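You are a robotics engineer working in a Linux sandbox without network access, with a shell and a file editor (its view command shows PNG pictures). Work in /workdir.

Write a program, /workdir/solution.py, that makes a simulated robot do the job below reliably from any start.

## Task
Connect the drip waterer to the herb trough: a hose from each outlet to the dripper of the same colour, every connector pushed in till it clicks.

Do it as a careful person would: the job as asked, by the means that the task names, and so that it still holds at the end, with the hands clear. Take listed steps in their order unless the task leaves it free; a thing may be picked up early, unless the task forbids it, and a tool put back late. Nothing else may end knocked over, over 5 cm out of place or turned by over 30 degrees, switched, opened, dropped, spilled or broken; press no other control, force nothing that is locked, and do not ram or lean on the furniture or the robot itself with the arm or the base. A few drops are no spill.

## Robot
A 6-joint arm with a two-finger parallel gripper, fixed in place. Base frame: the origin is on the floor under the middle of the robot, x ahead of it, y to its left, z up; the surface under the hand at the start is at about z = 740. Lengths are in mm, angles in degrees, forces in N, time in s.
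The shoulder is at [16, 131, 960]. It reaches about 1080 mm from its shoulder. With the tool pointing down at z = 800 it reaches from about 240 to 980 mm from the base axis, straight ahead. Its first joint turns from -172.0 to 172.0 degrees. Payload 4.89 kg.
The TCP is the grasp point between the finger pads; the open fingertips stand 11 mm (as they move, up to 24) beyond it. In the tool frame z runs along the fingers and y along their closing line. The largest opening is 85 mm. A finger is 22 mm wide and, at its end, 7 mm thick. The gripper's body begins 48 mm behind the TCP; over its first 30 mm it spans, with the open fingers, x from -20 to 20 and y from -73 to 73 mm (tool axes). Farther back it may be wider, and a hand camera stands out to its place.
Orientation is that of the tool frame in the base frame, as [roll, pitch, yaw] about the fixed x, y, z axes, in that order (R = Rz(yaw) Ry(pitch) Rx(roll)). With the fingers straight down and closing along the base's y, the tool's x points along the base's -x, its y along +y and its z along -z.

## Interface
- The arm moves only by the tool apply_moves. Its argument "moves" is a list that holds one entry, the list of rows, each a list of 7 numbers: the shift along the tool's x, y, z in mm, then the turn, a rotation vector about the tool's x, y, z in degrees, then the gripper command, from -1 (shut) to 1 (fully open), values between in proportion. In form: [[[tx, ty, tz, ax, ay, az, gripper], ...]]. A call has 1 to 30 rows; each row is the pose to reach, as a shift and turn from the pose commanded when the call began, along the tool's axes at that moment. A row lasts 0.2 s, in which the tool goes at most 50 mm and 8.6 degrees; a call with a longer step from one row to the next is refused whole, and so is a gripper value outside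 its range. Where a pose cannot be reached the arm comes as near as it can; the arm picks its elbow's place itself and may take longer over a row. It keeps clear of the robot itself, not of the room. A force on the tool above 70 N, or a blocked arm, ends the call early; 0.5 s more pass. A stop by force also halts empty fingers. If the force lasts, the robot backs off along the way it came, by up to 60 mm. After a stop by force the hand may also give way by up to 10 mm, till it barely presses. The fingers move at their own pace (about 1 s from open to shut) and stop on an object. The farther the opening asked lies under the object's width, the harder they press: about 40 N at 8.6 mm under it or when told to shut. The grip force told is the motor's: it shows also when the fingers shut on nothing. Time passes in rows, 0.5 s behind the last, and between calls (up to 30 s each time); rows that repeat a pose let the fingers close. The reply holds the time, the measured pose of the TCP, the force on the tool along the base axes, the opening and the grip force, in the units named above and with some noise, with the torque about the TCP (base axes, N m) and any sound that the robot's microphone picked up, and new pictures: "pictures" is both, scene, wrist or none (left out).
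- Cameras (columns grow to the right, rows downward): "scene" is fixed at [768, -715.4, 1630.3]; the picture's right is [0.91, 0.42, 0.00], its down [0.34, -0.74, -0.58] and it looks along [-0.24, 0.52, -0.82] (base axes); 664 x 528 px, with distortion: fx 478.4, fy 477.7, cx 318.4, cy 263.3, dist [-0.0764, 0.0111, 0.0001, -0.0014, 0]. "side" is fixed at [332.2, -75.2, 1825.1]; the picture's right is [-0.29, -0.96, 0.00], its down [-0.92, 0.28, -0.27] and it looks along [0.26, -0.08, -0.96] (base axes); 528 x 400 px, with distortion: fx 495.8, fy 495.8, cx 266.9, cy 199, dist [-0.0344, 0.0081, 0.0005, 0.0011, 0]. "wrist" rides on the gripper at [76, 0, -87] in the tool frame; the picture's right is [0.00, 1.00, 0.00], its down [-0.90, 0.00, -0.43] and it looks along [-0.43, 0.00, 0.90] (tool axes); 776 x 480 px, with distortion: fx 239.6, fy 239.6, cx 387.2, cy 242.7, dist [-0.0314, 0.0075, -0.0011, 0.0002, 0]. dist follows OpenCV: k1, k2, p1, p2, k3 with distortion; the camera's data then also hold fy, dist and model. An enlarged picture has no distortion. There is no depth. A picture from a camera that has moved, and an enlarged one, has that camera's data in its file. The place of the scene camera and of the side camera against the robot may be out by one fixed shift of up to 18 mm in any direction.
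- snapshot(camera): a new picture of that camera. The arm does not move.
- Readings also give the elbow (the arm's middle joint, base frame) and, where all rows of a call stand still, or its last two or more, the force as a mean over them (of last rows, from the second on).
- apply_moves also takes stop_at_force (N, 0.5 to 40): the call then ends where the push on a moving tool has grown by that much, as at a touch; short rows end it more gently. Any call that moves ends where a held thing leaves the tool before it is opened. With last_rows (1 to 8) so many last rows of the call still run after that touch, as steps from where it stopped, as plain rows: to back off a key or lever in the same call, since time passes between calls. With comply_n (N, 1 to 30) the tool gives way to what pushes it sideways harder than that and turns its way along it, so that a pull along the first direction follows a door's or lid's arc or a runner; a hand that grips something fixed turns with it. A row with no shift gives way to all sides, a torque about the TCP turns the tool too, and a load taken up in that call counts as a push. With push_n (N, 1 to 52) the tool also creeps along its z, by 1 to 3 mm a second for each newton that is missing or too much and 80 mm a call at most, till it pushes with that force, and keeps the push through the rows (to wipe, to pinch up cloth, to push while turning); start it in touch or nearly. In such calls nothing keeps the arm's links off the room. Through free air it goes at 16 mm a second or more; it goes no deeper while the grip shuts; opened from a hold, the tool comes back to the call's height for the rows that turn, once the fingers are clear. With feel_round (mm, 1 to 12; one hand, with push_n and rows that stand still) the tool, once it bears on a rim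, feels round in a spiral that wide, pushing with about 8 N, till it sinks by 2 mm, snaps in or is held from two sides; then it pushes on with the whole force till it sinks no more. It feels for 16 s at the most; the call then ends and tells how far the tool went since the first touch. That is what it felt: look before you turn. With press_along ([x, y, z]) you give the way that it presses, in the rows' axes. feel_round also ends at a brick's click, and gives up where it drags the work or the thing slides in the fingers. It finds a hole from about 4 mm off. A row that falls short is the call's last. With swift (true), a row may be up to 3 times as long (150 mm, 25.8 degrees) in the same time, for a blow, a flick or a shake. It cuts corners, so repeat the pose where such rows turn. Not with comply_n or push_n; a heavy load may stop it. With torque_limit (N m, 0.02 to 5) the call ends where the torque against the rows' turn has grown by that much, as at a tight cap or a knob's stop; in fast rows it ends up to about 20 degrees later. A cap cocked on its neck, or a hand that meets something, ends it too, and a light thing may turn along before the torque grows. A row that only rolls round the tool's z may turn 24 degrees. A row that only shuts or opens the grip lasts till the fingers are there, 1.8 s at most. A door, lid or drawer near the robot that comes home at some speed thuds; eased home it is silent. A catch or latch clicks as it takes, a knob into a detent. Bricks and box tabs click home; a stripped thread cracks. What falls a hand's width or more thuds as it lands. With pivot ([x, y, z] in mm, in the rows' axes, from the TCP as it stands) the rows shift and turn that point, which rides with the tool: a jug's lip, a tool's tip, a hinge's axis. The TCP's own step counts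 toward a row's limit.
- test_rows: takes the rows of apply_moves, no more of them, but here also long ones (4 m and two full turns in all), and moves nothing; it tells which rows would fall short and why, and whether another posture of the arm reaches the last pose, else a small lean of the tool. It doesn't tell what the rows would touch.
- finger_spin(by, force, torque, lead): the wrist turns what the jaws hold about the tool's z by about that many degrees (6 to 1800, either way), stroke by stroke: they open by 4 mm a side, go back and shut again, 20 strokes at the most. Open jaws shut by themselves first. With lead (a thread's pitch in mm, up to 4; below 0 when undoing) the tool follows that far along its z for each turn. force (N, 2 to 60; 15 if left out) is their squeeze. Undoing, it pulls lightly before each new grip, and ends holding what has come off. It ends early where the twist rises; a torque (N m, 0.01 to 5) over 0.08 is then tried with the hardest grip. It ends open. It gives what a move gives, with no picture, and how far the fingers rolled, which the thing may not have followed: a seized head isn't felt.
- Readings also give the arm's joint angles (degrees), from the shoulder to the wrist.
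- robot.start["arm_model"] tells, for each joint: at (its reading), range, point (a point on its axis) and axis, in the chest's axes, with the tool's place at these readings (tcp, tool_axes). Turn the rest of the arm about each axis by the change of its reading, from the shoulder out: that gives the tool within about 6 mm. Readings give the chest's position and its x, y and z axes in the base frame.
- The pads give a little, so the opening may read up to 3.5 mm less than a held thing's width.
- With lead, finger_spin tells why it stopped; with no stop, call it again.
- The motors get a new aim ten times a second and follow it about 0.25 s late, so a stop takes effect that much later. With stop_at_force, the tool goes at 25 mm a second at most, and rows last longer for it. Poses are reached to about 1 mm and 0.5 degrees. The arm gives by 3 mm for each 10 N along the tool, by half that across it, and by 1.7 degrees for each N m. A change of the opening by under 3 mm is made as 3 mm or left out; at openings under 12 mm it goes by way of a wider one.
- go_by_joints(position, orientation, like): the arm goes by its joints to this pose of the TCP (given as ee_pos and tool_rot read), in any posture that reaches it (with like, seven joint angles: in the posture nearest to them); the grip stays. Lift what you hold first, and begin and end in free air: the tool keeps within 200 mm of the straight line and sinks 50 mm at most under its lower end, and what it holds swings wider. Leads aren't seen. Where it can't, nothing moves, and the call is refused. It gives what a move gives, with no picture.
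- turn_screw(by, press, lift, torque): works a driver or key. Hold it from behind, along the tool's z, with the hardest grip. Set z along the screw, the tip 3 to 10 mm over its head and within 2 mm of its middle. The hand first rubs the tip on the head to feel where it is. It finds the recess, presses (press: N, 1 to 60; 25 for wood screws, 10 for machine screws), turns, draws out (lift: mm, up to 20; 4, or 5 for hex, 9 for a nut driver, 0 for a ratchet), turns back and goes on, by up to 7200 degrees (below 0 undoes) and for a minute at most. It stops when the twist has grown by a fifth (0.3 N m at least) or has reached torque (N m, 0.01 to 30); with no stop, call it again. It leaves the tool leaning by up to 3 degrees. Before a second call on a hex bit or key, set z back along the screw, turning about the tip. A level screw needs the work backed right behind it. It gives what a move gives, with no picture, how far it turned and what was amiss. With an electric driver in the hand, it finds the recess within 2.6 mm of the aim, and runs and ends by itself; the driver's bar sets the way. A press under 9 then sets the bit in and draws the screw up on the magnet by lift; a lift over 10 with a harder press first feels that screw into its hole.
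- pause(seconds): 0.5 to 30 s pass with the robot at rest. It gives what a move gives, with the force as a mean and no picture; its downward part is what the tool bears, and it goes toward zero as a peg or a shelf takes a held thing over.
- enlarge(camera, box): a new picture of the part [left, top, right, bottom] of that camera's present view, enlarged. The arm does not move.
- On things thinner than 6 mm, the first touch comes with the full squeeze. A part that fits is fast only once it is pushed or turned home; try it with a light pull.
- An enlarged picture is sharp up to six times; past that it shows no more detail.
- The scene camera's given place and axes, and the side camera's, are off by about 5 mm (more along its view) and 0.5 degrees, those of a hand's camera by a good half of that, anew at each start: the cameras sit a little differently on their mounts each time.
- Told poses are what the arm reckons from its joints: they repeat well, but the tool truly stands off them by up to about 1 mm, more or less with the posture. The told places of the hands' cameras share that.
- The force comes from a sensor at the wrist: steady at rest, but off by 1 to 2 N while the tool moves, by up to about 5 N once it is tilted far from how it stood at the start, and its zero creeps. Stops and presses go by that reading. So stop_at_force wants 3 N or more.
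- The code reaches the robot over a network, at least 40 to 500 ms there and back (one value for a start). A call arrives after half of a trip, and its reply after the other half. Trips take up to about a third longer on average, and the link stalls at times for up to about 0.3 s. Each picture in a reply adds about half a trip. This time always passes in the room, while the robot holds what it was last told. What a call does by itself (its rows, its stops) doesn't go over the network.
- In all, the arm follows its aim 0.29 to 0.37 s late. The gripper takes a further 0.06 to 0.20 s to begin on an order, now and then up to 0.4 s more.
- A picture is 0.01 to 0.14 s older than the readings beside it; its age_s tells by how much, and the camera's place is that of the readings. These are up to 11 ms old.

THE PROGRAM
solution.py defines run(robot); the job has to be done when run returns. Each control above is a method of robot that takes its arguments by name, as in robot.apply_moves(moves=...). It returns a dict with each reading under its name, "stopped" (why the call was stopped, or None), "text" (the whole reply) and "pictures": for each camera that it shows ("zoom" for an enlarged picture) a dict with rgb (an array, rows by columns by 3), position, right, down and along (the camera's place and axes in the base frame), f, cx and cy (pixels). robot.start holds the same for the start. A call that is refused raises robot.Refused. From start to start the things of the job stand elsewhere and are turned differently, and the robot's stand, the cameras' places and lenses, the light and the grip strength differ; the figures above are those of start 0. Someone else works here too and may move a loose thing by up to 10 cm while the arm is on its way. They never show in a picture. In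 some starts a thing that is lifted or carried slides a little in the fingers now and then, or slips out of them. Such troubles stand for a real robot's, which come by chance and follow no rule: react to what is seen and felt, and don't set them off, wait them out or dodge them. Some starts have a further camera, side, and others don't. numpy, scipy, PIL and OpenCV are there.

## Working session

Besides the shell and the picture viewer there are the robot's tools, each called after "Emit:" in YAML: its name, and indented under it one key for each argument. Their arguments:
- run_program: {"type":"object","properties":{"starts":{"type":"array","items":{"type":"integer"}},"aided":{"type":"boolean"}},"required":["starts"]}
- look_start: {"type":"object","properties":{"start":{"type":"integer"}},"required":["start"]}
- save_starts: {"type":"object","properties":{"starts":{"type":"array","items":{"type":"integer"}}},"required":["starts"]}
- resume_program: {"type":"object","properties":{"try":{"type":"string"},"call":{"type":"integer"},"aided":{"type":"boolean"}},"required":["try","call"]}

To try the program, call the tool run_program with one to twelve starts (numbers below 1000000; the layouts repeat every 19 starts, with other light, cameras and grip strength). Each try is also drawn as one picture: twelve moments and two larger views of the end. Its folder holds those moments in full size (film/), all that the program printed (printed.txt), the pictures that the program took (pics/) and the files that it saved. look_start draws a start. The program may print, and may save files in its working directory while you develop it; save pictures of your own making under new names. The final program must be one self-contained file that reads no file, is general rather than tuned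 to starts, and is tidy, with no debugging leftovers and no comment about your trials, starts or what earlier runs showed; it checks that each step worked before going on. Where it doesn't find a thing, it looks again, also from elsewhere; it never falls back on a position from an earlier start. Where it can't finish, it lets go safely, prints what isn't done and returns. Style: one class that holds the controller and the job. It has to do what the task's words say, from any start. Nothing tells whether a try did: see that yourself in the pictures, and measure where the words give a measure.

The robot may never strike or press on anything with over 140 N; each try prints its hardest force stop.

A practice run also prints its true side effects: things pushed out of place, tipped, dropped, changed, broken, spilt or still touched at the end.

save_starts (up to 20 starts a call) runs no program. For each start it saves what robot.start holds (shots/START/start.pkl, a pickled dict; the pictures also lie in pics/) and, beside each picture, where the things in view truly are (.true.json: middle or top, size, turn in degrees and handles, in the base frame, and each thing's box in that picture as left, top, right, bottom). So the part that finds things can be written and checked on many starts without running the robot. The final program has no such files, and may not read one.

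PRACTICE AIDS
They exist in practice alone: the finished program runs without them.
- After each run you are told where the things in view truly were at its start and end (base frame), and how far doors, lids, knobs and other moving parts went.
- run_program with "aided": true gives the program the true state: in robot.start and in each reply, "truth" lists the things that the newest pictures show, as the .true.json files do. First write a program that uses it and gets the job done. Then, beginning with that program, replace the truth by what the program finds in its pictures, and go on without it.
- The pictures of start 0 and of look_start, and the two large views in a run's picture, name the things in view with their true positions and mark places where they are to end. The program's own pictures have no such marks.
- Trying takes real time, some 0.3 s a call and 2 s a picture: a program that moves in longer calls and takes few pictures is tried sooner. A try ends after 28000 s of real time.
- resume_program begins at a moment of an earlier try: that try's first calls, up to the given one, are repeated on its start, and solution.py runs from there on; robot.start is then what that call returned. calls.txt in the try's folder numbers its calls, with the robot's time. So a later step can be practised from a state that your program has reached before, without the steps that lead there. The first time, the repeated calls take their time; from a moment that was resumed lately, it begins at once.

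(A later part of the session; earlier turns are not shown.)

```bash
cd /workdir; sed -n 420,800p dev/core.py
```

```text
    def clearance(self, points):
        """Distance of points from the board, the waterer, the trough, its plants, the sockets and their plugs."""
        gap = points[..., 2] - (self.top - OUTLET_HEIGHT)
        posts = [(s, SOCKET_RADIUS) for s in self.sockets.reshape(-1, 3)]
        posts += [(s + (BODY + BOOT) * UP, 7.5) for s in self.sockets[self.filled]]
        for row, (centre, half) in enumerate(CASES):
            middle, axes = self.row_frame(row)
            out = np.abs((points - middle) @ axes - centre) - half
            gap = np.minimum(gap, np.linalg.norm(np.maximum(out, 0), axis=-1) + np.minimum(out.max(-1), 0))
        posts += [(s + axes @ [PLANT_OFFSET, 0, PLANT_HEIGHT], PLANT_RADIUS) for s in self.sockets[DRIPPERS]]
        for top, radius in posts:
            beside = np.hypot(points[..., 0] - top[0], points[..., 1] - top[1]) - radius
            above = points[..., 2] - top[2]
            gap = np.minimum(gap, np.where((beside > 0) & (above > 0), np.hypot(beside, above), np.maximum(beside, above)))
        return gap

    def blocked(self, eyes, points):
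        """Whether the waterer or the trough stands between eyes and points."""
        hidden = False
        for row, (centre, half) in enumerate(CASES):
            middle, axes = self.row_frame(row)
            eye, ray = (eyes - middle) @ axes - centre, (points - eyes) @ axes + 1e-9
            near, far = -eye / ray - half / np.abs(ray), -eye / ray + half / np.abs(ray)
            hidden |= near.max(-1) < np.minimum(far.min(-1), 0.97)
        return hidden

    def in_sight(self, view, points):
        """Which points a picture shows, not hidden by the fingers, the waterer or the trough."""
        x, y = np.moveaxis(project(view, points), -1, 0)
        rows, columns = view["rgb"].shape[:2]
        shown = (x > 1) & (x < columns - 2) & (y > 1) & (y < min(rows - 2, view["cy"] + 0.16 * view["f"]))
        return shown & ~self.blocked(view["position"], points)

    # ---------------------------------------------------------------- pictures

    @staticmethod
    def view_of(picture, mount=np.zeros(6)):
        axes = np.column_stack([picture["right"], picture["down"], picture["along"]])
        return dict(picture, picture=picture, position=np.array(picture["position"]) + axes @ mount[:3],
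                    axes=axes @ Rotation.from_rotvec(mount[3:], degrees=True).as_matrix())

    def prepare(self, view):
        """Adds the colour slopes, and the likeness of each pixel to a connector's body, its tip and a hose."""
        image = cv2.GaussianBlur((view["rgb"] / self.white).astype(np.float32), (0, 0), 0.8)
        red, green, blue = cv2.split(image)
        light = image.max(-1)
        chroma = (light - image.min(-1)) / (light + 0.03)
        sunk = 1 - light / (cv2.morphologyEx(light, cv2.MORPH_CLOSE, np.ones((15, 15))) + 0.01)
        grey = ramp(chroma, 0.36, 0.2) * ramp(light, 0.15, 0.25) * ramp(light, 0.98, 0.85)
        brass = ramp(blue / (red + 0.02), 0.42, 0.27) * ramp(np.abs(green / (red + 0.01) - 0.76), 0.26, 0.14)
        black = np.maximum(ramp(light + 0.25 * np.maximum(chroma - 0.25, 0), 0.3, 0.18),
                           ramp(sunk, 0.35, 0.6) * ramp(light, 0.45, 0.3))
        view["looks"] = cv2.GaussianBlur(np.dstack([grey, brass, black]), (0, 0), 1.0)
        view["colour"] = image
        return view

    def enlarge(self, target, radius):
        """A wrist picture of the ball with this middle and radius."""
        position, turn = self.pose
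        lens = dict(self.lens, position=position + turn @ self.lens["position"], axes=turn @ self.lens["axes"])
        size = np.array(lens["rgb"].shape[1::-1])
        half = np.minimum(size / size[1] * radius * lens["f"] / np.linalg.norm(target - lens["position"]), size / 2)
        middle = np.clip(project(lens, target), half, size - half)
        box = np.round(np.append(middle - half, middle + half)).astype(int).tolist()
        reply = self.robot.enlarge(camera="wrist", box=box)
        return self.prepare(self.view_of(reply["pictures"]["zoom"], self.mount))

    def eye_poses(self, eyes, target, headings):
        """Tool poses [eye, heading] in which the wrist camera faces a target, and which of them can be taken up."""
        turns = frame(target - eyes[..., None, :], swung(EAST, UP, headings)) @ frame(GAZE, EAST).T
        positions = eyes[..., None, :] - turns @ self.lens["position"]
        lowest = positions[..., 2] + (turns[..., 2, :] @ self.balls[:, :3].T - self.balls[:, 3]).min(-1)
        return positions, turns, self.reaches(positions, turns) & (lowest > self.top + (ARCH_HEIGHT if self.filled.any() else PLANT_HEIGHT))

    def effort(self, positions, turns):
        q = self.joints(positions, turns)[0]
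        return np.abs(q - np.delete(self.reply["joint angles"], 2)).sum(-1) + 0.3 * np.abs(q[..., 5])

    def look_from(self, eyes, target, headings=ROUNDS):
        """Brings the wrist camera to the handiest of these eyes, facing the target; gives its number, or None."""
        positions, turns, possible = self.eye_poses(np.reshape(eyes, (-1, 3)), target, headings)
        if not possible.any():
            return None
        best = np.unravel_index(np.where(possible, self.effort(positions, turns), np.inf).argmin(), possible.shape)
        self.travel(positions[best], turns[best])
        self.settle()
        return best[0]

    def viewpoints(self, target, count, slant):
        """Eyes within reach that see a place from well-spread sides, about this far off the vertical."""
        self.surveys += 1
        ways = swung(EAST, UP, 37 * self.surveys + np.arange(0, 360, 20))
        eyes = np.multiply.outer([5, 130, 200, 270, 340, 420], ways)[:, :, None] + np.outer(EYE_HEIGHT - np.arange(4) * 35, UP)
        eyes = np.append(target[:2], self.top) + eyes.reshape(-1, 3)
        eyes = eyes[self.eye_poses(eyes, target, ROUNDS)[2].any(1)]
        if len(eyes) < count:
            raise Trouble("a place could not be looked at")
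        tilt, chosen = angle(eyes - target, UP), []
        cost = 0.3 * tilt + np.maximum(tilt - slant, 0) + 0.05 * np.abs(np.linalg.norm(eyes - target, axis=1) - 480)
        if self.sockets.any():
            cost += 60 * self.blocked(eyes, target)
        for _ in range(count):
            chosen.append(eyes[cost.argmin()])
            cost += 70 * np.exp(-(angle(eyes - target, chosen[-1] - target) / 30) ** 2)
        return chosen

    def survey(self, target, radii, slant=33, count=5):
        """Pictures of a place from several sides; one list of them for each radius."""
        eyes, views = self.viewpoints(target, count, slant), []
        while eyes:
            eyes.pop(self.look_from(eyes, target))
            views.append([self.enlarge(target, radius) for radius in radii])
        return [list(same) for same in zip(*views)]

    def agreed(self, views, points, value):
        """The mean of value(view) over the pictures that show each point."""
        shown = np.array([self.in_sight(view, points) for view in views])
        return (shown * np.array([value(view) for view in views])).sum(0) / np.maximum(shown.sum(0), 2.5)

    # ---------------------------------------------------------------- finding things

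    def spot_waterer(self, view):
        """(Sureness, middle) of the likeliest row of five differently coloured dots in a picture."""
        grain = 2.5
        image, points = top_view(view, np.array([100.0, 0, self.top]), 900, grain)
        vivid = np.ptp(image, axis=-1) / (image.max(-1) + 15) * (angle(points - view["position"], view["axes"][:, 2]) < 63)
        score = ring_mean(vivid, 0, 11, grain) - ring_mean(vivid, 17, 24, grain)
        found = tuple(index[:80] for index in peaks(score, 9, 0.1))
        dots, weights, colours = points[found], score[found], ring_mean(image, 0, 9, grain)[found]
        colours = colours / colours.sum(1, keepdims=True)
        best = 0.0, None
        for a, b in itertools.combinations(dots, 2):
            if 110 < np.linalg.norm(a - b) < 220:
                gaps = spatial.distance.cdist(np.linspace(a, b, 5), dots)
                met = gaps.argmin(1)[gaps.min(1) < 7]
                sureness = weights[met].sum() * np.linalg.norm(colours[met] - colours[met].mean(0), axis=1).mean()
                if len(met) >= 4 and sureness > best[0]:
                    best = sureness, (a + b) / 2
        return best

    def likely_places(self):
        """Where the waterer seems to stand: first in the pictures of the start, then in new ones from round about."""
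        pictures = self.robot.start["pictures"].values()
        for way in swung(EAST, UP, np.array([0, -50, 50, -100, 100, 0])):
            spots = [self.spot_waterer(self.view_of(picture)) for picture in pictures]
            yield from (middle for sureness, middle in sorted(spots, key=lambda spot: -spot[0]) if sureness > 0)
            self.look_from(450 * way + (self.top + EYE_HEIGHT) * UP, 600 * way + self.top * UP)
            pictures = [self.robot.snapshot(camera=camera)["pictures"][camera] for camera in ("wrist", "scene")]

    def name_sockets(self, view, middle):
        """Picks the two rows of sockets out of a picture from above and pairs them by colour."""
        image, points = top_view(view, middle, 300, 1.0)
        score, face = socket_score(image, 1.0)
        found = tuple(index[:20] for index in peaks(score, 15, 0.15))
        places, colours = points[found], face[found] / face[found].sum(1, keepdims=True)
        rows = []
        for a, b in itertools.combinations(places, 2):
            gaps = spatial.distance.cdist(np.linspace(a, b, 5), places)
            if gaps.min(1).max() < 5 and np.linalg.norm(a - b) > 100:
                rows.append((np.linalg.norm(a - b), gaps.argmin(1)))
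        if len(rows) != 2:
            return False
        outlets, drippers = (row for _, row in sorted(rows, key=lambda row: row[0]))
        partner = optimize.linear_sum_assignment(spatial.distance.cdist(colours[outlets], colours[drippers]))[1]
        self.sockets, self.colours = places[[outlets, drippers[partner]]], face[found][[outlets, drippers[partner]]]
        return True

    def measure_sockets(self, views, first=False):
        """Fits two even rows to the holes that are seen; the first time, their height and the camera's mounting too."""
        near = self.sockets.reshape(-1, 3)
        seen = [(view["picture"], i, project(view, hole), np.linalg.norm(hole - view["position"]) / view["f"])
                for view in views for i in np.flatnonzero(self.in_sight(view, near) & ~self.filled.ravel())
                if (hole := find_hole(view, near[i], 12 if first else 6)) is not None]
        ranks = self.ranks()[..., None]
        guess = np.concatenate([self.mount, self.sockets.mean(1).ravel(), (ranks * self.sockets).sum(1)[:, :2].ravel() / 10])
        doubt = np.array([3] * 3 + [0.3] * 3 + [30] * 10 if first else [0.01] * 6 + [2, 2, 0.01] * 2 + [0.3] * 4)

        def places(x):
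            return x[6:12].reshape(2, 1, 3) + ranks * np.pad(x[12:].reshape(2, 1, 2), ((0, 0), (0, 0), (0, 1)))

        def misfit(change):
            x = guess + change * doubt
            holes = places(x).reshape(-1, 3)
            gaps = [(project(self.view_of(picture, x[:6]), holes[i]) - pixel) * scale / 0.3 for picture, i, pixel, scale in seen]
            return np.concatenate(gaps + [change])

        x = guess + doubt * optimize.least_squares(misfit, np.zeros(len(guess)), loss="soft_l1").x
        self.mount, self.sockets = x[:6], places(x)
        self.top = self.sockets[OUTLETS, :, 2].mean()

    def track_row(self, views, row):
        """Follows the waterer or the trough by its coloured sockets; tells whether it has been moved."""
        middle, half, grain = self.sockets[row].mean(0), 300, 2.0
        match = sum(tint_match(top_view(view, middle, half, grain)[0][:, :, None], self.colours[row]) for view in views)
        rings = cv2.split(ring_mean(match, 7, 12, grain) - ring_mean(match, 16, 22, grain))
        steps = np.arange(-130, 131, grain)
        shifts = lattice(steps, steps, [0]).reshape(-1, 1, 3)
        tries = middle + shifts + swung(self.sockets[row] - middle, UP, np.arange(-45, 46, 1.5)[:, None])[:, None]
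        score = sum(sample(ring, ((tries[:, :, i] - middle)[..., 1::-1] + half) / grain) for i, ring in enumerate(rings))
        moved = np.linalg.norm(tries - self.sockets[row], axis=-1).max(-1) > 5
        if score[moved].max() < 1.15 * score[~moved].max():
            return False
        self.sockets[row] = tries[moved][score[moved].argmax()]
        return True

    def bareness(self, view, row, colour):
        """How much of a socket's face shows close round its hole, where a plug would hide it."""
        ring = self.sockets[row, colour] + 5.8 * swung(EAST, UP, ROUNDS)
        return (tint_match(sample(view["rgb"].astype(np.float32), project(view, ring)), self.colours[row, colour]) > 0.3).mean()

    def find_sockets(self):
        """Finds the outlets and the drippers, then measures them from close by."""
        for place, (beyond, radius) in ((p, look) for p in self.likely_places() for look in ((70, 210), (0, 320))):
            middle = place + beyond * across(place - self.shoulder, UP)
            with contextlib.suppress(Trouble):
                (view,), = self.survey(middle, [radius], slant=0, count=1)
                if self.name_sockets(view, middle):
                    break
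        else:
            raise Trouble("the waterer and the trough were not found")
        outlets, axes = self.row_frame(OUTLETS)
        lid = outlets + lattice([-25, 25], np.arange(-90, 91, 10), [-10]).reshape(-1, 3) @ axes.T
        self.white = np.median(sample(view["rgb"].astype(np.float32), project(view, lid)), axis=0)
        middle, views = self.sockets.mean((0, 1)), [view]
        for row, eye, heading in ((None, (-200, 0, 300), 180), (None, (-40, 200, 300), 90), (None, (-40, -200, 300), 270),
                                  (OUTLETS, (0, 50, 210), 120), (OUTLETS, (-60, -50, 210), 240), (DRIPPERS, (-80, 0, 230), 180)):
            target = middle if row is None else self.sockets[row].mean(0)
            facing = yaw_between(EAST, axes[:, 0]) + heading + np.array([-15, 0, 15])
            if any(self.look_from(target + axes @ eye, target, headings) is not None for headings in (facing, ROUNDS)):
                views.append(self.enlarge(target, 150 if row is None else 100))
        self.measure_sockets(views, first=True)

    def find_connectors(self, views, target, radius, least, apart):
        """The likeliest loose connectors round a place, as (likeness, share of edges met, connector)."""
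        steps = np.arange(-radius, radius + 1, 4)
        heights = np.arange(self.top - OUTLET_HEIGHT - 13, max(self.top, target[2]) + 45, 4)
        points = lattice(target[0] + steps, target[1] + steps, heights).reshape(-1, 3)

        def body_by_hose(view):
            scale = view["f"] / np.linalg.norm(target - view["position"])
            body = cv2.GaussianBlur(view["looks"][..., GREY], (0, 0), 3 * scale)
            return sample(body * ndimage.maximum_filter(view["looks"][..., BLACK], int(56 * scale)), project(view, points))

        score = self.agreed(views, points, body_by_hose)
        order = np.argsort(-score)[:2500]
        points = points[order[score[order] > 0.4]]
        points = points[self.clearance(points + 18 * UP * (points[:, 2:] < self.top - OUTLET_HEIGHT + 6)) > 2]
        if not len(points):
            return []
        count = np.arange(200)
        rise = np.linspace(-1, 0.35, len(count))[:, None]
        axes = swung(EAST, UP, 137.5 * count) * np.sqrt(1 - rise ** 2) + rise * UP

        def likeness(view):
            parts = [sample(view["looks"], project(view, points[:, None] + s * axes))[..., kind] for s, kind in PATTERN]
            return np.mean(parts, axis=0).T

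        score = self.agreed(views, points[None], likeness)
        found = []
        while score.max() > least and len(found) < 14:
            way, place = np.unravel_index(score.argmax(), score.shape)
            seeing = [view for view in views if self.in_sight(view, points[place])]
            connector, met = fit_connector(seeing, points[place], axes[way], FAR_EDGES, FAR_FIT)
            found.append((score.max(), met, connector))
            score[:, np.linalg.norm(points - points[place], axis=1) < apart] = 0
        return sorted(found, key=lambda find: -find[0] - find[1])

    def note_spares(self, place):
        """Renews the list of the loose hoses' ends round a place."""
        wide, close = self.survey(place, [260, 130])
        self.spares = [spare for spare in self.spares if np.linalg.norm((spare[0][0] - place)[:2]) > 120]
        taken = [hose[end] for hose in self.hoses.values() for end in (0, -1)] + [hose[0] for _, hose in self.spares]
        for likeness, met, connector in self.find_connectors(close, place, 130, 0.62, 20):
            if likeness + met > 1.5 and all(np.linalg.norm(connector[0] - BOOT * connector[1] - boot) > 12 for boot in taken):
                hose = self.trace_hose(wide, connector)
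                taken.append(hose[0])
                if len(hose) > 15 and (spatial.distance.cdist(hose, self.sockets[self.filled] + (BODY + BOOT) * UP) > 12).all():
                    self.spares.append((connector, hose))

    def find_spares(self):
        """Looks for the loose hoses beside the waterer, then farther afield, till there are enough."""
        middle, axes = self.row_frame(OUTLETS)
        for count, (out, along) in enumerate(SEARCH):
            if len(self.spares) >= max(2 * (~self.filled.any(0)).sum() - count // 3, 1):
                break
            with contextlib.suppress(Trouble):
                self.note_spares(middle + axes @ [out, along, 7 - OUTLET_HEIGHT])
        if not self.spares:
            raise Trouble("no loose hose was found")

    def find_free_end(self, colour, row):
        """Follows the hose from its plug in this row to its other connector."""
        socket = self.sockets[row, colour]
        wide = self.survey(np.append((socket + 3 * self.hoses[colour][-1])[:2] / 4, self.top + 30), [260])[0]
        for _ in range(2):
            end = self.trace_hose(wide, (socket + BODY * UP, -UP))[-1]
            more, close = self.survey(end - 15 * UP, [260, 80], slant=38)
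            wide += more
            hose = self.hoses[colour] = self.trace_hose(wide, (socket + BODY * UP, -UP))
            if len(hose) * TRACE_STEP < 0.88 * HOSE_LENGTH:
                continue
            for likeness, met, (middle, axis) in self.find_connectors(close, hose[-1], 44, 0.45, 7):
                gaps = np.linalg.norm(hose[-12:] - (middle - BOOT * axis), axis=1)
                boot = len(hose) - len(gaps) + gaps.argmin()
                if met > 0.6 and gaps.min() < 16 and angle(hose[boot] - hose[boot - 5], axis) < 45:
                    self.hoses[colour] = hose[:boot + 1]
                    return middle, axis
        raise Trouble("the free end of a hose was not found")

    def inspect(self):
        """Sees where the sockets now stand, which plugs are still seated and how their hoses run."""
        for _ in range(3):
            wide, close = self.survey(self.sockets.mean((0, 1)) + 45 * UP, [300, 190])
            moved = [self.track_row(wide, row) for row in (OUTLETS, DRIPPERS)]
            self.measure_sockets(close)
            if not any(moved):
                break
        for row, colour in np.argwhere(self.filled):
            bare = [self.bareness(view, row, colour) for view in wide + close if self.in_sight(view, self.sockets[row, colour])]
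            self.filled[row, colour] = sum(bare) <= 0.6 * len(bare)
        self.hoses, self.joined = {}, np.zeros(5, bool)
        for row, colour in np.argwhere(self.filled):
            if not self.joined[colour]:
                hose = self.trace_hose(wide, (self.sockets[row, colour] + BODY * UP, -UP))
                gaps = np.linalg.norm(hose - self.sockets[1 - row, colour] - (BODY + BOOT) * UP, axis=1)
                self.joined[colour] = self.filled[:, colour].all() and gaps.min() < 20
                self.hoses[colour] = hose[:gaps.argmin() + 1] if self.joined[colour] else max(hose, self.hoses.get(colour, []), key=len)

    def trace_hose(self, views, connector):
        """Points along the hose that leaves a connector, as far as the pictures agree on it."""
        step, (middle, axis) = TRACE_STEP, connector
        paths, ways, scores = (middle - BOOT * axis)[None, None], -axis[None], np.zeros(1)
        bends = np.radians([0] + [7] * 6 + [15] * 8 + [27] * 10)
        round_ = np.concatenate([np.linspace(0, 360, n, endpoint=False) for n in (1, 6, 8, 10)])
        best = -np.inf, paths[0]
        for _ in range(int(HOSE_LENGTH * 1.08 / step)):
            sideways = swung(across(np.array([0.6, 0.5, 0.62]), ways)[:, None], ways[:, None], round_)
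            ways = (np.cos(bends)[:, None] * ways[:, None] + np.sin(bends)[:, None] * sideways).reshape(-1, 3)
            parent = np.repeat(np.arange(len(paths)), len(bends))
            points = paths[parent, -1] + step * ways
            black = self.agreed(views, points, lambda view: sample(view["looks"], project(view, points))[:, BLACK])
            scores = (scores[:, None] - 1.5 * bends ** 2).ravel() + black ** 2 - 0.3
            order = np.argsort(-scores)
            distinct = np.unique(np.round(np.hstack([points / 2.5, ways * 3]))[order], axis=0, return_index=True)[1]
            keep = order[np.sort(distinct)[:150]]
            paths, ways, scores = np.concatenate([paths[parent[keep]], points[keep, None]], 1), ways[keep], scores[keep]
            if scores[0] > best[0]:
                best = scores[0], paths[0]
        return best[1]

    def fit_held(self, view, held):
        """Finds the connector between the fingers, where it may have slid or tilted; gives it in the tool frame."""
        (position, turn), sideways = self.pose, self.pose[1][:, 1]
        middle, axis = position + turn @ (held[0] * [1, 0, 1]), turn @ unit(held[1] * [1, 0, 1])
        edges = np.array(HELD_EDGES)
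        edges[-1, :, 1] *= np.sign((middle + TIP * axis - view["position"]) @ axis)
        scale = view["f"] / np.linalg.norm(middle - view["position"])
        image = cv2.GaussianBlur(view["colour"], (0, 0), 0.3 * scale)
        tries = lattice(np.arange(-9, 9.1, 0.5), np.arange(-8, 8.1, 2), np.arange(-24, 25, 3), [-0.7, 0, 0.7]).reshape(-1, 4)
        middles = middle + tries[:, [0, 1, 3]] @ [axis, np.cross(sideways, axis), sideways]
        axes = swung(axis, sideways, tries[:, 2])

        def strength(image, middle, axis):
            contrast = edge_contrast(image, outline(view, middle, axis, edges), np.zeros(1))[0]
            return (contrast / (contrast + FAINT["colour"])).mean((-1, -2))

        score, fits = strength(image, middles, axes) - 0.02 * np.linalg.norm(tries / [9, 9, 24, 9], axis=1), []
        for _ in range(8):
            best = score.argmax()
            fits.append(fit_connector([view], middles[best], axes[best], edges, HELD_FIT))
            score[np.abs((tries - tries[best]) / [1.2, 3, 4, 9]).max(1) < 1] = 0
        (middle, axis), met = max(fits, key=lambda fit: strength(view["colour"], *fit[0]))
        return ((middle - position) @ turn, axis @ turn), met

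    # ---------------------------------------------------------------- planning

    def room(self, positions, turns, hoses):
        """For tool poses: the arm's distance from rigid things (NaN if out of reach) and from these hoses."""
        reached = self.reaches(positions, turns)
        rigid, soft = np.full(reached.shape, np.nan), np.full(reached.shape, 99.0)
        positions, turns = positions[reached], np.broadcast_to(turns, reached.shape + (3, 3))[reached]
```

```bash
cd /workdir; sed -n 800,1170p dev/core.py
```

```text
        positions, turns = positions[reached], np.broadcast_to(turns, reached.shape + (3, 3))[reached]
        points = np.concatenate([positions[:, None] + self.balls[:, :3] @ turns.swapaxes(1, 2), self.joints(positions, turns)[1]], 1)
        radii = np.append(self.balls[:, 3], [55, 55, 55, 48, 48])
        gaps = points[..., 2] - self.top - PLANT_HEIGHT - 5
        low = gaps - radii < 10
        gaps[low] = self.clearance(points[low])
        rigid[reached] = (gaps - radii).min(1)
        if hoses:
            tree = spatial.cKDTree(np.concatenate(hoses)[::2])
            soft[reached] = np.minimum((tree.query(points, distance_upper_bound=70)[0] - radii).min(1), 99)
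        return rigid, soft

    def way_costs(self, positions, turns, hoses):
        """What it costs to reach and leave tool poses, for each length of backing off along the fingers."""
        def leg(back, up, margin=8):
            rigid, soft = self.room(positions - back * turns[..., 2] + up * UP, turns, hoses)
            cost = np.where(rigid > 0.5, np.maximum(margin - rigid, 0), np.inf) + 0.3 * np.clip(12 - soft, 0, 25)
            return np.where(np.isnan(rigid) & (up > 60), 2, cost)

        shared = leg(0, 0, margin=3)
        positions = np.where(np.isfinite(shared)[..., None], positions, np.nan)
        shared = shared + sum(leg(back, up) for back, up in ((20, 0), (45, 0), (70, 0), (0, 45), (0, 100), (0, 160)))
        return np.array([shared + 0.01 * back + sum(leg(part, 0) for part in range(back, 70, -50))
                         + sum(leg(back, up) for up in range(50, 250 - back, 60)) for back in BACK_OFFS])

    def backed_off(self, pose, hoses):
        """The pose drawn back along the fingers to where the hand is free to rise."""
        back = BACK_OFFS[self.way_costs(pose[0][None], pose[1][None], hoses).argmin()]
        return pose[0] - back * pose[1][:, 2], pose[1]

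    def grips(self, connector, hoses):
        """Places, turns and costs [lean, way round] of the tool poses that hold a connector as deep as there is room."""
        middle, axis = connector
        headings = swung(across(-UP + 1e-3 * EAST, axis), axis, ROUNDS)
        depths = np.arange(-6, 7, 0.5)[:, None, None]
        positions, turns = grip_pose(middle, axis, headings, LEANS[:, None], depths)
        ends = lattice([-PAD_HALF, PAD_HALF], [-OPENING / 2 - 7, -7, 7, OPENING / 2 + 7], [FINGER_END]).reshape(-1, 3)
        gap = self.clearance(positions[..., None, :] + ends @ turns.swapaxes(-1, -2)).min(-1)
        bite = depths + PAD_HALF * np.cos(np.radians(LEANS))[:, None]
        cost = np.maximum(3 - gap, 0) + 0.5 * np.abs(depths - DEPTH) + 3 * np.maximum(6.5 - bite, 0)
        cost[(gap < 0.8) | (bite < 3.8)] = np.inf
        positions = np.take_along_axis(positions, cost.argmin(0)[None, :, :, None], 0)[0]
        cost = cost.min(0) + self.way_costs(positions, turns, hoses).min(0) + 0.3 * np.abs(LEANS - 35)[:, None]
        for position, turn in self.failed:
            apart = np.linalg.norm(positions - position, axis=-1) / 40 + np.linalg.norm(turns - turn, axis=(2, 3)) / 0.8
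            cost += 20 * np.exp(-apart ** 2)
        return positions, turns, cost

    def best_pair(self, grips, seats, extra):
        """(Cost, grip pose, pose at the socket) of the best two poses of the same lean."""
        first, last = (self.joints(*poses[:2])[0] for poses in (grips, seats))
        moved = np.nan_to_num(np.abs(first[:, :, None] - last[:, None]))
        cost = grips[2][:, :, None] + seats[2][:, None] + 0.015 * moved.sum(-1) + np.maximum(moved[..., 5] - 170, 0) + extra
        lean, grip, seat = np.unravel_index(cost.argmin(), cost.shape)
        return cost.min(), (grips[0][lean, grip], grips[1][lean, grip]), (seats[0][lean, seat], seats[1][lean, seat])

    def landings(self, socket, flops, headings):
        """Where a hose's free end lands for each way of flopping over from a socket, and how awkward it is to take there."""
        places = socket + np.multiply.outer(LANDINGS[:, 0], flops) + np.multiply.outer(LANDINGS[:, 1], headings)
        places[..., 2] = self.top - OUTLET_HEIGHT + TIP
        axes = unit(-UP - 0.25 * flops)[:, None, None]
        poses = grip_pose(places[:, :, None, None], axes, across(swung(EAST, UP, ROUNDS), axes), np.array([[30], [35], [42]]), 0.0)
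        rigid, soft = self.room(*poses, list(self.hoses.values()))
        middle, row_axes = self.row_frame(OUTLETS)
        cost = 100 / (1 + 2 * ((rigid > 1.5) & (soft > 0)).sum((2, 3))) + np.maximum((middle - places) @ row_axes[:, 0], 0)
        return places.mean(0), cost.mean(0)

    def crossing(self, points):
        """How near points come to lying under or over a plugged hose, from 0 to 1."""
        if not self.hoses:
            return np.zeros(points.shape[:-1])
        return ramp(spatial.cKDTree(np.concatenate(list(self.hoses.values()))[:, :2]).query(points[..., :2])[0], 45, 10)

    def scarce(self, colour):
        """For each spare, whether the hoses on its side of the waterer are all needed by other colours."""
        middle, axes = self.row_frame(OUTLETS)
        sides = np.sign([(connector[0] - middle) @ axes[:, 1] for connector, _ in self.spares])
        wanted = np.sign(self.ranks().sum(0))[~self.filled.any(0) & (np.arange(5) != colour)]
        return [(sides == side).sum() <= 2 * (wanted == side).sum() for side in sides]

    def plan_first(self, colour):
        """Chooses a loose connector and its socket so that the hose's other end lands where it can be taken."""
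        arches, plans = list(self.hoses.values()), []
        grips = [self.grips(connector, arches + [hose[6:]]) for connector, hose in self.spares]
        for row, socket in enumerate(self.sockets[:, colour]):
            seats = self.grips((socket + BODY * UP, -UP), arches)
            for side in 1, -1:
                places, awkward = self.landings(socket, side * seats[1][0, :, :, 1], across(seats[1][0, :, :, 2], UP))
                for (connector, hose), grip, scarce in zip(self.spares, grips, self.scarce(colour)):
                    twist = np.abs(carry_yaws(connector, grip, seats))
                    curl = side * grip[1][0, :, :, 1] @ (hose.mean(0) - connector[0])
                    cost = (awkward + 50 * self.crossing(np.linspace(hose[-1], places, 20)).max(0) + 40 * scarce
                            + 0.03 * twist + 0.2 * np.maximum(twist - 100, 0) + np.where(curl >= 0, 0, np.inf)[:, None]
                            + np.interp(np.linalg.norm(connector[0] - socket), [25, 35, 635], [-100, 0, 40]))
                    plans.append((*self.best_pair(grip, seats, cost), row, connector, hose))
        return min(plans, key=lambda plan: plan[0])

    def plan_second(self, colour, row, connector):
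        """Chooses how to take a hose's free end and hold it at its socket, so that the hose does not wind round the hand."""
        others = [hose for other, hose in self.hoses.items() if other != colour]
        plugged, socket = self.sockets[[1 - row, row], colour]
        grips = self.grips(connector, others + [self.hoses[colour][:-6]])
        seats = self.grips((socket + BODY * UP, -UP), others)
        twist, towards = carry_yaws(connector, grips, seats), plugged - connector[0]
        before = yaw_between(-grips[1][..., 2], towards)[..., None] % 360
        after = before + yaw_between(towards, plugged - socket) - twist
        wound = sum(np.maximum(np.abs(bearing - 180) - 120, 0) for bearing in (before, after))
        return self.best_pair(grips, seats, 0.03 * np.abs(after - before) + 0.05 * np.abs(after - 180) + 0.3 * wound
                              + 0.5 * np.maximum(LEANS - 35, 0)[:, None, None])

    def carry_way(self, start, goal, held):
        """The way that takes a held connector straight to a goal, yawing the short way round if the joints allow."""
        pitch = Rotation.align_vectors([goal[1] @ held[1]], [start[1] @ held[1]])[0].as_rotvec()
        yaw = Rotation.from_matrix(goal[1] @ (Rotation.from_rotvec(pitch).as_matrix() @ start[1]).T).as_rotvec()[2]
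        first, last = (position + turn @ held[0] for position, turn in (start, goal))
        for yaw in yaw, yaw - np.copysign(2 * np.pi, yaw):
            def way(share):
                turns = (Rotation.from_rotvec(share * yaw * UP) * Rotation.from_rotvec(share * pitch)).as_matrix() @ start[1]
                return first + share * (last - first) - turns @ held[0], turns
            poses = way(np.linspace(0, 1, 60)[:, None])
            if self.reaches(*poses).all() and np.abs(np.diff(self.joints(*poses)[0], axis=0)).max() < 30:
                return way
        return None

    # ---------------------------------------------------------------- handling a connector

    def holding(self):
        return self.opening == 0 and 10.5 < self.reply["width"] < 17

    def take(self, connector, grip, hoses):
        """Grips a connector, if it still is where it was seen; gives it in the tool frame."""
        before, near = self.backed_off(grip, hoses), grip[0] - BACK_OFFS[0] * grip[1][:, 2]
        self.opening = OPENING
        if not (self.travel(*self.highest(*before)) and self.descend(*before) and self.go(near, step=5, stop_at_force=9)):
            raise Trouble("the hand met something on its way to a connector", grip)
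        self.settle()
        view = self.enlarge(connector[0], 45)
        (middle, _), met = fit_connector([view], *connector, FAR_EDGES, FAR_FIT)
        ray = unit(middle - view["position"])
        shift = np.cross(ray, np.cross(middle - connector[0], ray))
        if met < 0.5 or np.linalg.norm(shift) > 6:
            raise Trouble("a connector is no longer where it was seen", grip)
        if not self.go(grip[0] + shift, step=5, rest=1, stop_at_force=7):
            raise Trouble("the fingers met something beside a connector", grip)
        self.set_opening(0)
        self.taken_at = self.aim
        if not self.holding():
            raise Trouble("the fingers missed a connector", grip)
        return self.check_hold(((connector[0] + shift - self.pose[0]) @ self.pose[1], connector[1] @ self.pose[1]))

    def check_hold(self, held):
        """Sees how the connector sits in the fingers."""
        if not self.holding():
            raise Trouble("a connector slipped out of the fingers")
        seen, met = self.fit_held(self.enlarge(self.pose[0] + self.pose[1] @ (held[0] + 1.5 * held[1]), 31), held)
        self.held = seen if met > 0.52 else (held[0] * [1, 0, 1], unit(held[1] * [1, 0, 1]))
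        return self.held

    def plan_carry(self, held, goal, hoses, tether, hang):
        """Two ways, up and across, that bring a held connector over a goal.

        The hose's other end is either plugged in at `tether` or dangles at `hang` in the tool frame.
        """
        position, turn = self.aim
        upright = Rotation.align_vectors([goal[1] @ held[1]], [turn @ held[1]])[0].as_matrix() @ turn
        first, last = position + turn @ held[0], goal[0] + goal[1] @ held[0]
        tree = spatial.cKDTree(np.concatenate(hoses + [np.zeros((1, 3))]))
        plans, share = [], np.linspace(0, 1, 30)[:, None]
        for level, tipped in itertools.product(np.arange(max(first[2] + LIFT, last[2]), self.top + 420, 25), (upright, turn)):
            start, end = (np.append(first[:2], level) - tipped @ held[0], tipped), (goal[0] + (level - last[2]) * UP, goal[1])
            ways = (straight((position + LIFT * UP, turn), start),
                    self.carry_way(start, end, held) or self.sweep(start, end, min(start[0][2], end[0][2])))
            positions, turns = (np.concatenate(both) for both in zip(ways[0](share[::3]), ways[1](share)))
            rigid, soft = self.room(positions, turns, hoses)
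            tips, boots = (positions + turns @ (held[0] + along * held[1]) for along in (TIP, -BOOT))
            rigid = np.nan_to_num(np.minimum(rigid, self.clearance(tips) - 3), nan=-30)
            soft = np.minimum(soft, tree.query(tips)[0] - 8)[10:]
            cost = 10 * np.maximum(8 - rigid, 0).max() + 0.2 * np.clip(12 - soft, 0, 25).sum() + 0.03 * level
            if tether is not None:
                cost += 0.5 * max(np.linalg.norm(boots - tether, axis=1).max() - 0.72 * HOSE_LENGTH, 0)
            if hang is not None:
                dangling = (positions + turns @ hang)[10:] - TIP * UP
                cost += np.maximum(20 - self.clearance(dangling), 0).clip(0, 30).max() + 8 * (tipped is turn)
                cost += 40 * (self.crossing(dangling) * (dangling[:, 2] < self.top + ARCH_HEIGHT)).max()
            plans.append((cost, ways))
        return min(plans, key=lambda plan: plan[0])[1]

    def carry(self, held, goal, hoses, tether=None, hang=None):
        """Lifts a held connector over what is in the way and lowers it to a goal."""
        up, over = self.plan_carry(held, goal, hoses, tether, hang)
        rows = paced(straight(self.aim, up(0)), 12) + paced(up, 15, 5) + paced(over, 20, 4)
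        if not (self.follow(rows, **({"stop_at_force": 6} if self.filled.any() else {})) and self.descend(*goal)):
            raise Trouble("a connector was lost or stopped on its way")
        self.settle()

    def press(self, force, floor):
        """Pushes down in short steps till a click is heard, the force is reached or the tool is down at a height."""
        clicks = self.clicks
        while self.clicks == clicks and self.force[2] < force and self.pose[0][2] > floor and self.aim[0][2] > floor - 15:
            if not self.go(self.aim[0] - 2.2 * UP, rest=2) or not self.holding():
                raise Trouble("a connector slipped while it was pushed")
        return self.clicks > clicks

    def insert(self, held, heading, socket):
        """Feels for the hole round the place where it was seen, then pushes the connector in till it clicks."""
        sideways, binds = np.cross(UP, heading), 0
        for pecks in PECKS[:1], PECKS[:7], PECKS[7:]:
            held = self.check_hold(held)
            for ahead, aside in pecks:
                position, turn = holding_pose(held, heading, socket + ahead * heading + aside * sideways)
                self.go(position + 2 * UP, turn, step=8, rest=2)
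                zero = self.force[2]
                if self.press(zero + 8, position[2] - 9):
                    return
                depth = position[2] - self.pose[0][2]
                if depth > 8.5 and self.force[2] < zero + 4:
                    raise Trouble("a socket is no longer where it was seen")
                if depth > 3 and self.push_home(zero, position[2] - 15, heading):
                    return
                self.go(position + 2 * UP, step=8)
                if depth > 3:
                    binds += 1
                    break
            self.go(*holding_pose(held, heading, socket + HOVER * UP), step=8)
            self.settle()
            if binds > 1:
                break
        raise Trouble("a connector did not click in", self.aim)

    def push_home(self, zero, floor, heading):
        """Pushes an entered connector on; if it binds, leans on it a little from either side."""
        entered = self.aim[0]
        for ahead in 2, -2, 0:
            if self.press(zero + 29, floor):
                return True
            self.go(entered + ahead * heading, step=3, rest=2)
        return False

    def let_go(self, hoses):
        """Opens the fingers and draws the hand back and up, out from under any hose that catches it."""
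        self.go(*self.pose, rest=1)
        self.set_opening(OPENING)
        self.go(*self.backed_off(self.aim, hoses), step=3, stop_at_force=4)
        for swing in 0, 70, -70, 130, -130, 180:
            if not self.reply["stopped"]:
                self.go(*self.highest(*self.aim), step=4, stop_at_force=4)
            if not self.reply["stopped"]:
                break
            if self.room(self.aim[0][None] - 25 * UP, self.aim[1][None], [])[0] > 5:
                self.go(self.aim[0] - 25 * UP, step=5, stop_at_force=4)
            self.go(self.aim[0] + 60 * swung(across(-self.aim[1][:, 2], UP), UP, swing), step=3, stop_at_force=4)

    def recover(self):
        """Sets down what the hand holds, where it was taken, and gets the hand clear."""
        hoses = list(self.hoses.values())
        if self.holding() and np.linalg.norm(self.aim[0] - self.taken_at[0]) > 10:
            with contextlib.suppress(Trouble):
                self.carry(self.held, (self.taken_at[0] + 15 * UP, self.taken_at[1]), hoses)
            if self.holding():
                self.go(np.append(self.aim[0][:2], self.top - OUTLET_HEIGHT), step=2, stop_at_force=4)
        if self.aim[0][2] < self.top + CLEAR_HEIGHT - 60 or self.opening == 0:
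            self.let_go(hoses)

    # ---------------------------------------------------------------- the job

    def order(self):
        """The colours: first any in the middle of both rows, which needs room, then on from the trough's nearer end."""
        ranks = self.ranks()
        at_an_end = np.abs(ranks).max(0) == 2
        return np.lexsort((ranks[DRIPPERS] * (-1 if ranks[DRIPPERS, ~at_an_end].sum() > 0 else 1), at_an_end))

    def colour_name(self, colour):
        hue = 360 * colorsys.rgb_to_hsv(*self.colours[OUTLETS, colour] / self.white)[0]
        return min(HUES, key=lambda name: abs((HUES[name] - hue + 180) % 360 - 180))

    def plug(self, colour, row, connector, grip, seat, own_hose, landing=None):
        """Takes a connector, brings it to a socket and clicks it in."""
        others = [hose for other, hose in self.hoses.items() if other != colour]
        socket, heading = self.sockets[row, colour], across(seat[1][:, 2], UP)
        held = self.take(connector, grip, others + [own_hose])
        hover = holding_pose(held, heading, socket + HOVER * UP)
        if landing is None:
            self.carry(held, hover, others, tether=self.sockets[1 - row, colour] + (BODY + BOOT) * UP)
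        else:
            self.carry(held, hover, others, hang=held[0] + (landing - socket - HANG * UP) @ hover[1])
        view = self.enlarge(socket, 30)
        if angle(view["position"] - socket, UP) < 72 and self.bareness(view, row, colour) < 0.25:
            raise Trouble("a socket is covered or no longer where it was seen", seat)
        self.insert(held, heading, socket)
        self.filled[row, colour] = True
        self.let_go(others)

    def fetch_spare(self):
        """Lays a connector that lies too far out beside the waterer; tells whether there was one."""
        arches, (middle, axes) = list(self.hoses.values()), self.row_frame(OUTLETS)
        for connector, hose in sorted(self.spares, key=lambda spare: np.linalg.norm(spare[0][0] - self.shoulder)):
            shift = (middle + axes @ [-25, np.copysign(205, (connector[0] - middle) @ axes[:, 1]), 0] - connector[0]) * [1, 1, 0]
            positions, turns, costs = self.grips(connector, arches + [hose[6:]])
            best = np.unravel_index(costs.argmin(), costs.shape)
            if np.linalg.norm(shift) > 50 and costs[best] < np.inf:
                self.take(connector, (positions[best], turns[best]), arches)
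                self.taken_at = positions[best] + shift, turns[best]
                return True
        return False

    def plug_first_end(self, colour):
        if not self.spares:
            self.find_spares()
        cost, grip, seat, row, connector, hose = self.plan_first(colour)
        if cost > AWKWARD and self.fetch_spare() or cost == np.inf:
            raise Trouble("no loose connector lies where it can be taken well")
        socket, flop = self.sockets[row, colour], np.sign(grip[1][:, 1] @ (hose.mean(0) - connector[0])) * seat[1][:, 1]
        landing = socket + LANDINGS.mean(0) @ [flop, across(seat[1][:, 2], UP)]
        self.plug(colour, row, connector, grip, seat, hose[6:], landing)
        self.spares = [spare for spare in self.spares if spatial.distance.cdist(spare[1][:1], hose).min() > 15]
        self.hoses[colour] = np.array([socket, landing])

    def plug_second_end(self, colour):
        row = self.filled[:, colour].argmin()
        connector = self.find_free_end(colour, 1 - row)
        cost, grip, seat = self.plan_second(colour, row, connector)
        if cost == np.inf:
            raise Trouble("the free end of a hose cannot be taken")
        self.plug(colour, row, connector, grip, seat, self.hoses[colour][:-6])
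        self.inspect()

    def connect_all(self):
        """Works through the colours; one that keeps failing is left till the others are done."""
        order, failures = self.order(), np.zeros(5, int)
        while left := [colour for colour in order if not self.filled[:, colour].all() and failures[colour] < TRIES]:
            colour = min(left, key=lambda colour: 2 * failures[colour] // TRIES)
            try:
                (self.plug_second_end if self.filled[:, colour].any() else self.plug_first_end)(colour)
            except Trouble as trouble:
                print(f"{self.colour_name(colour).capitalize()} hose: {trouble}; looking again.")
                failures[colour] += 1
                self.failed += trouble.poses
                self.recover()
                if not self.filled[:, colour].any():
                    self.spares = []
                self.inspect()

    def report(self):
        if not self.sockets.any():
            print("Not done: no hose is connected.")
            return
        for colour in range(5):
            name = self.colour_name(colour)
            for row in np.flatnonzero(~self.filled[:, colour]):
                print(f"Not done: the {name} {('outlet', 'dripper')[row]} has no hose.")
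            if self.filled[:, colour].all():
                print(f"The {name} hose has clicked in at both ends" + ("." if self.joined[colour] else ", but was not seen all along."))

    def run(self):
        try:
            self.find_sockets()
            self.connect_all()
        except (Trouble, self.robot.Refused) as trouble:
            print(f"Stopping: {trouble}.")
            self.recover()
        self.report()


def run(robot):
    HoseJob(robot).run()
```

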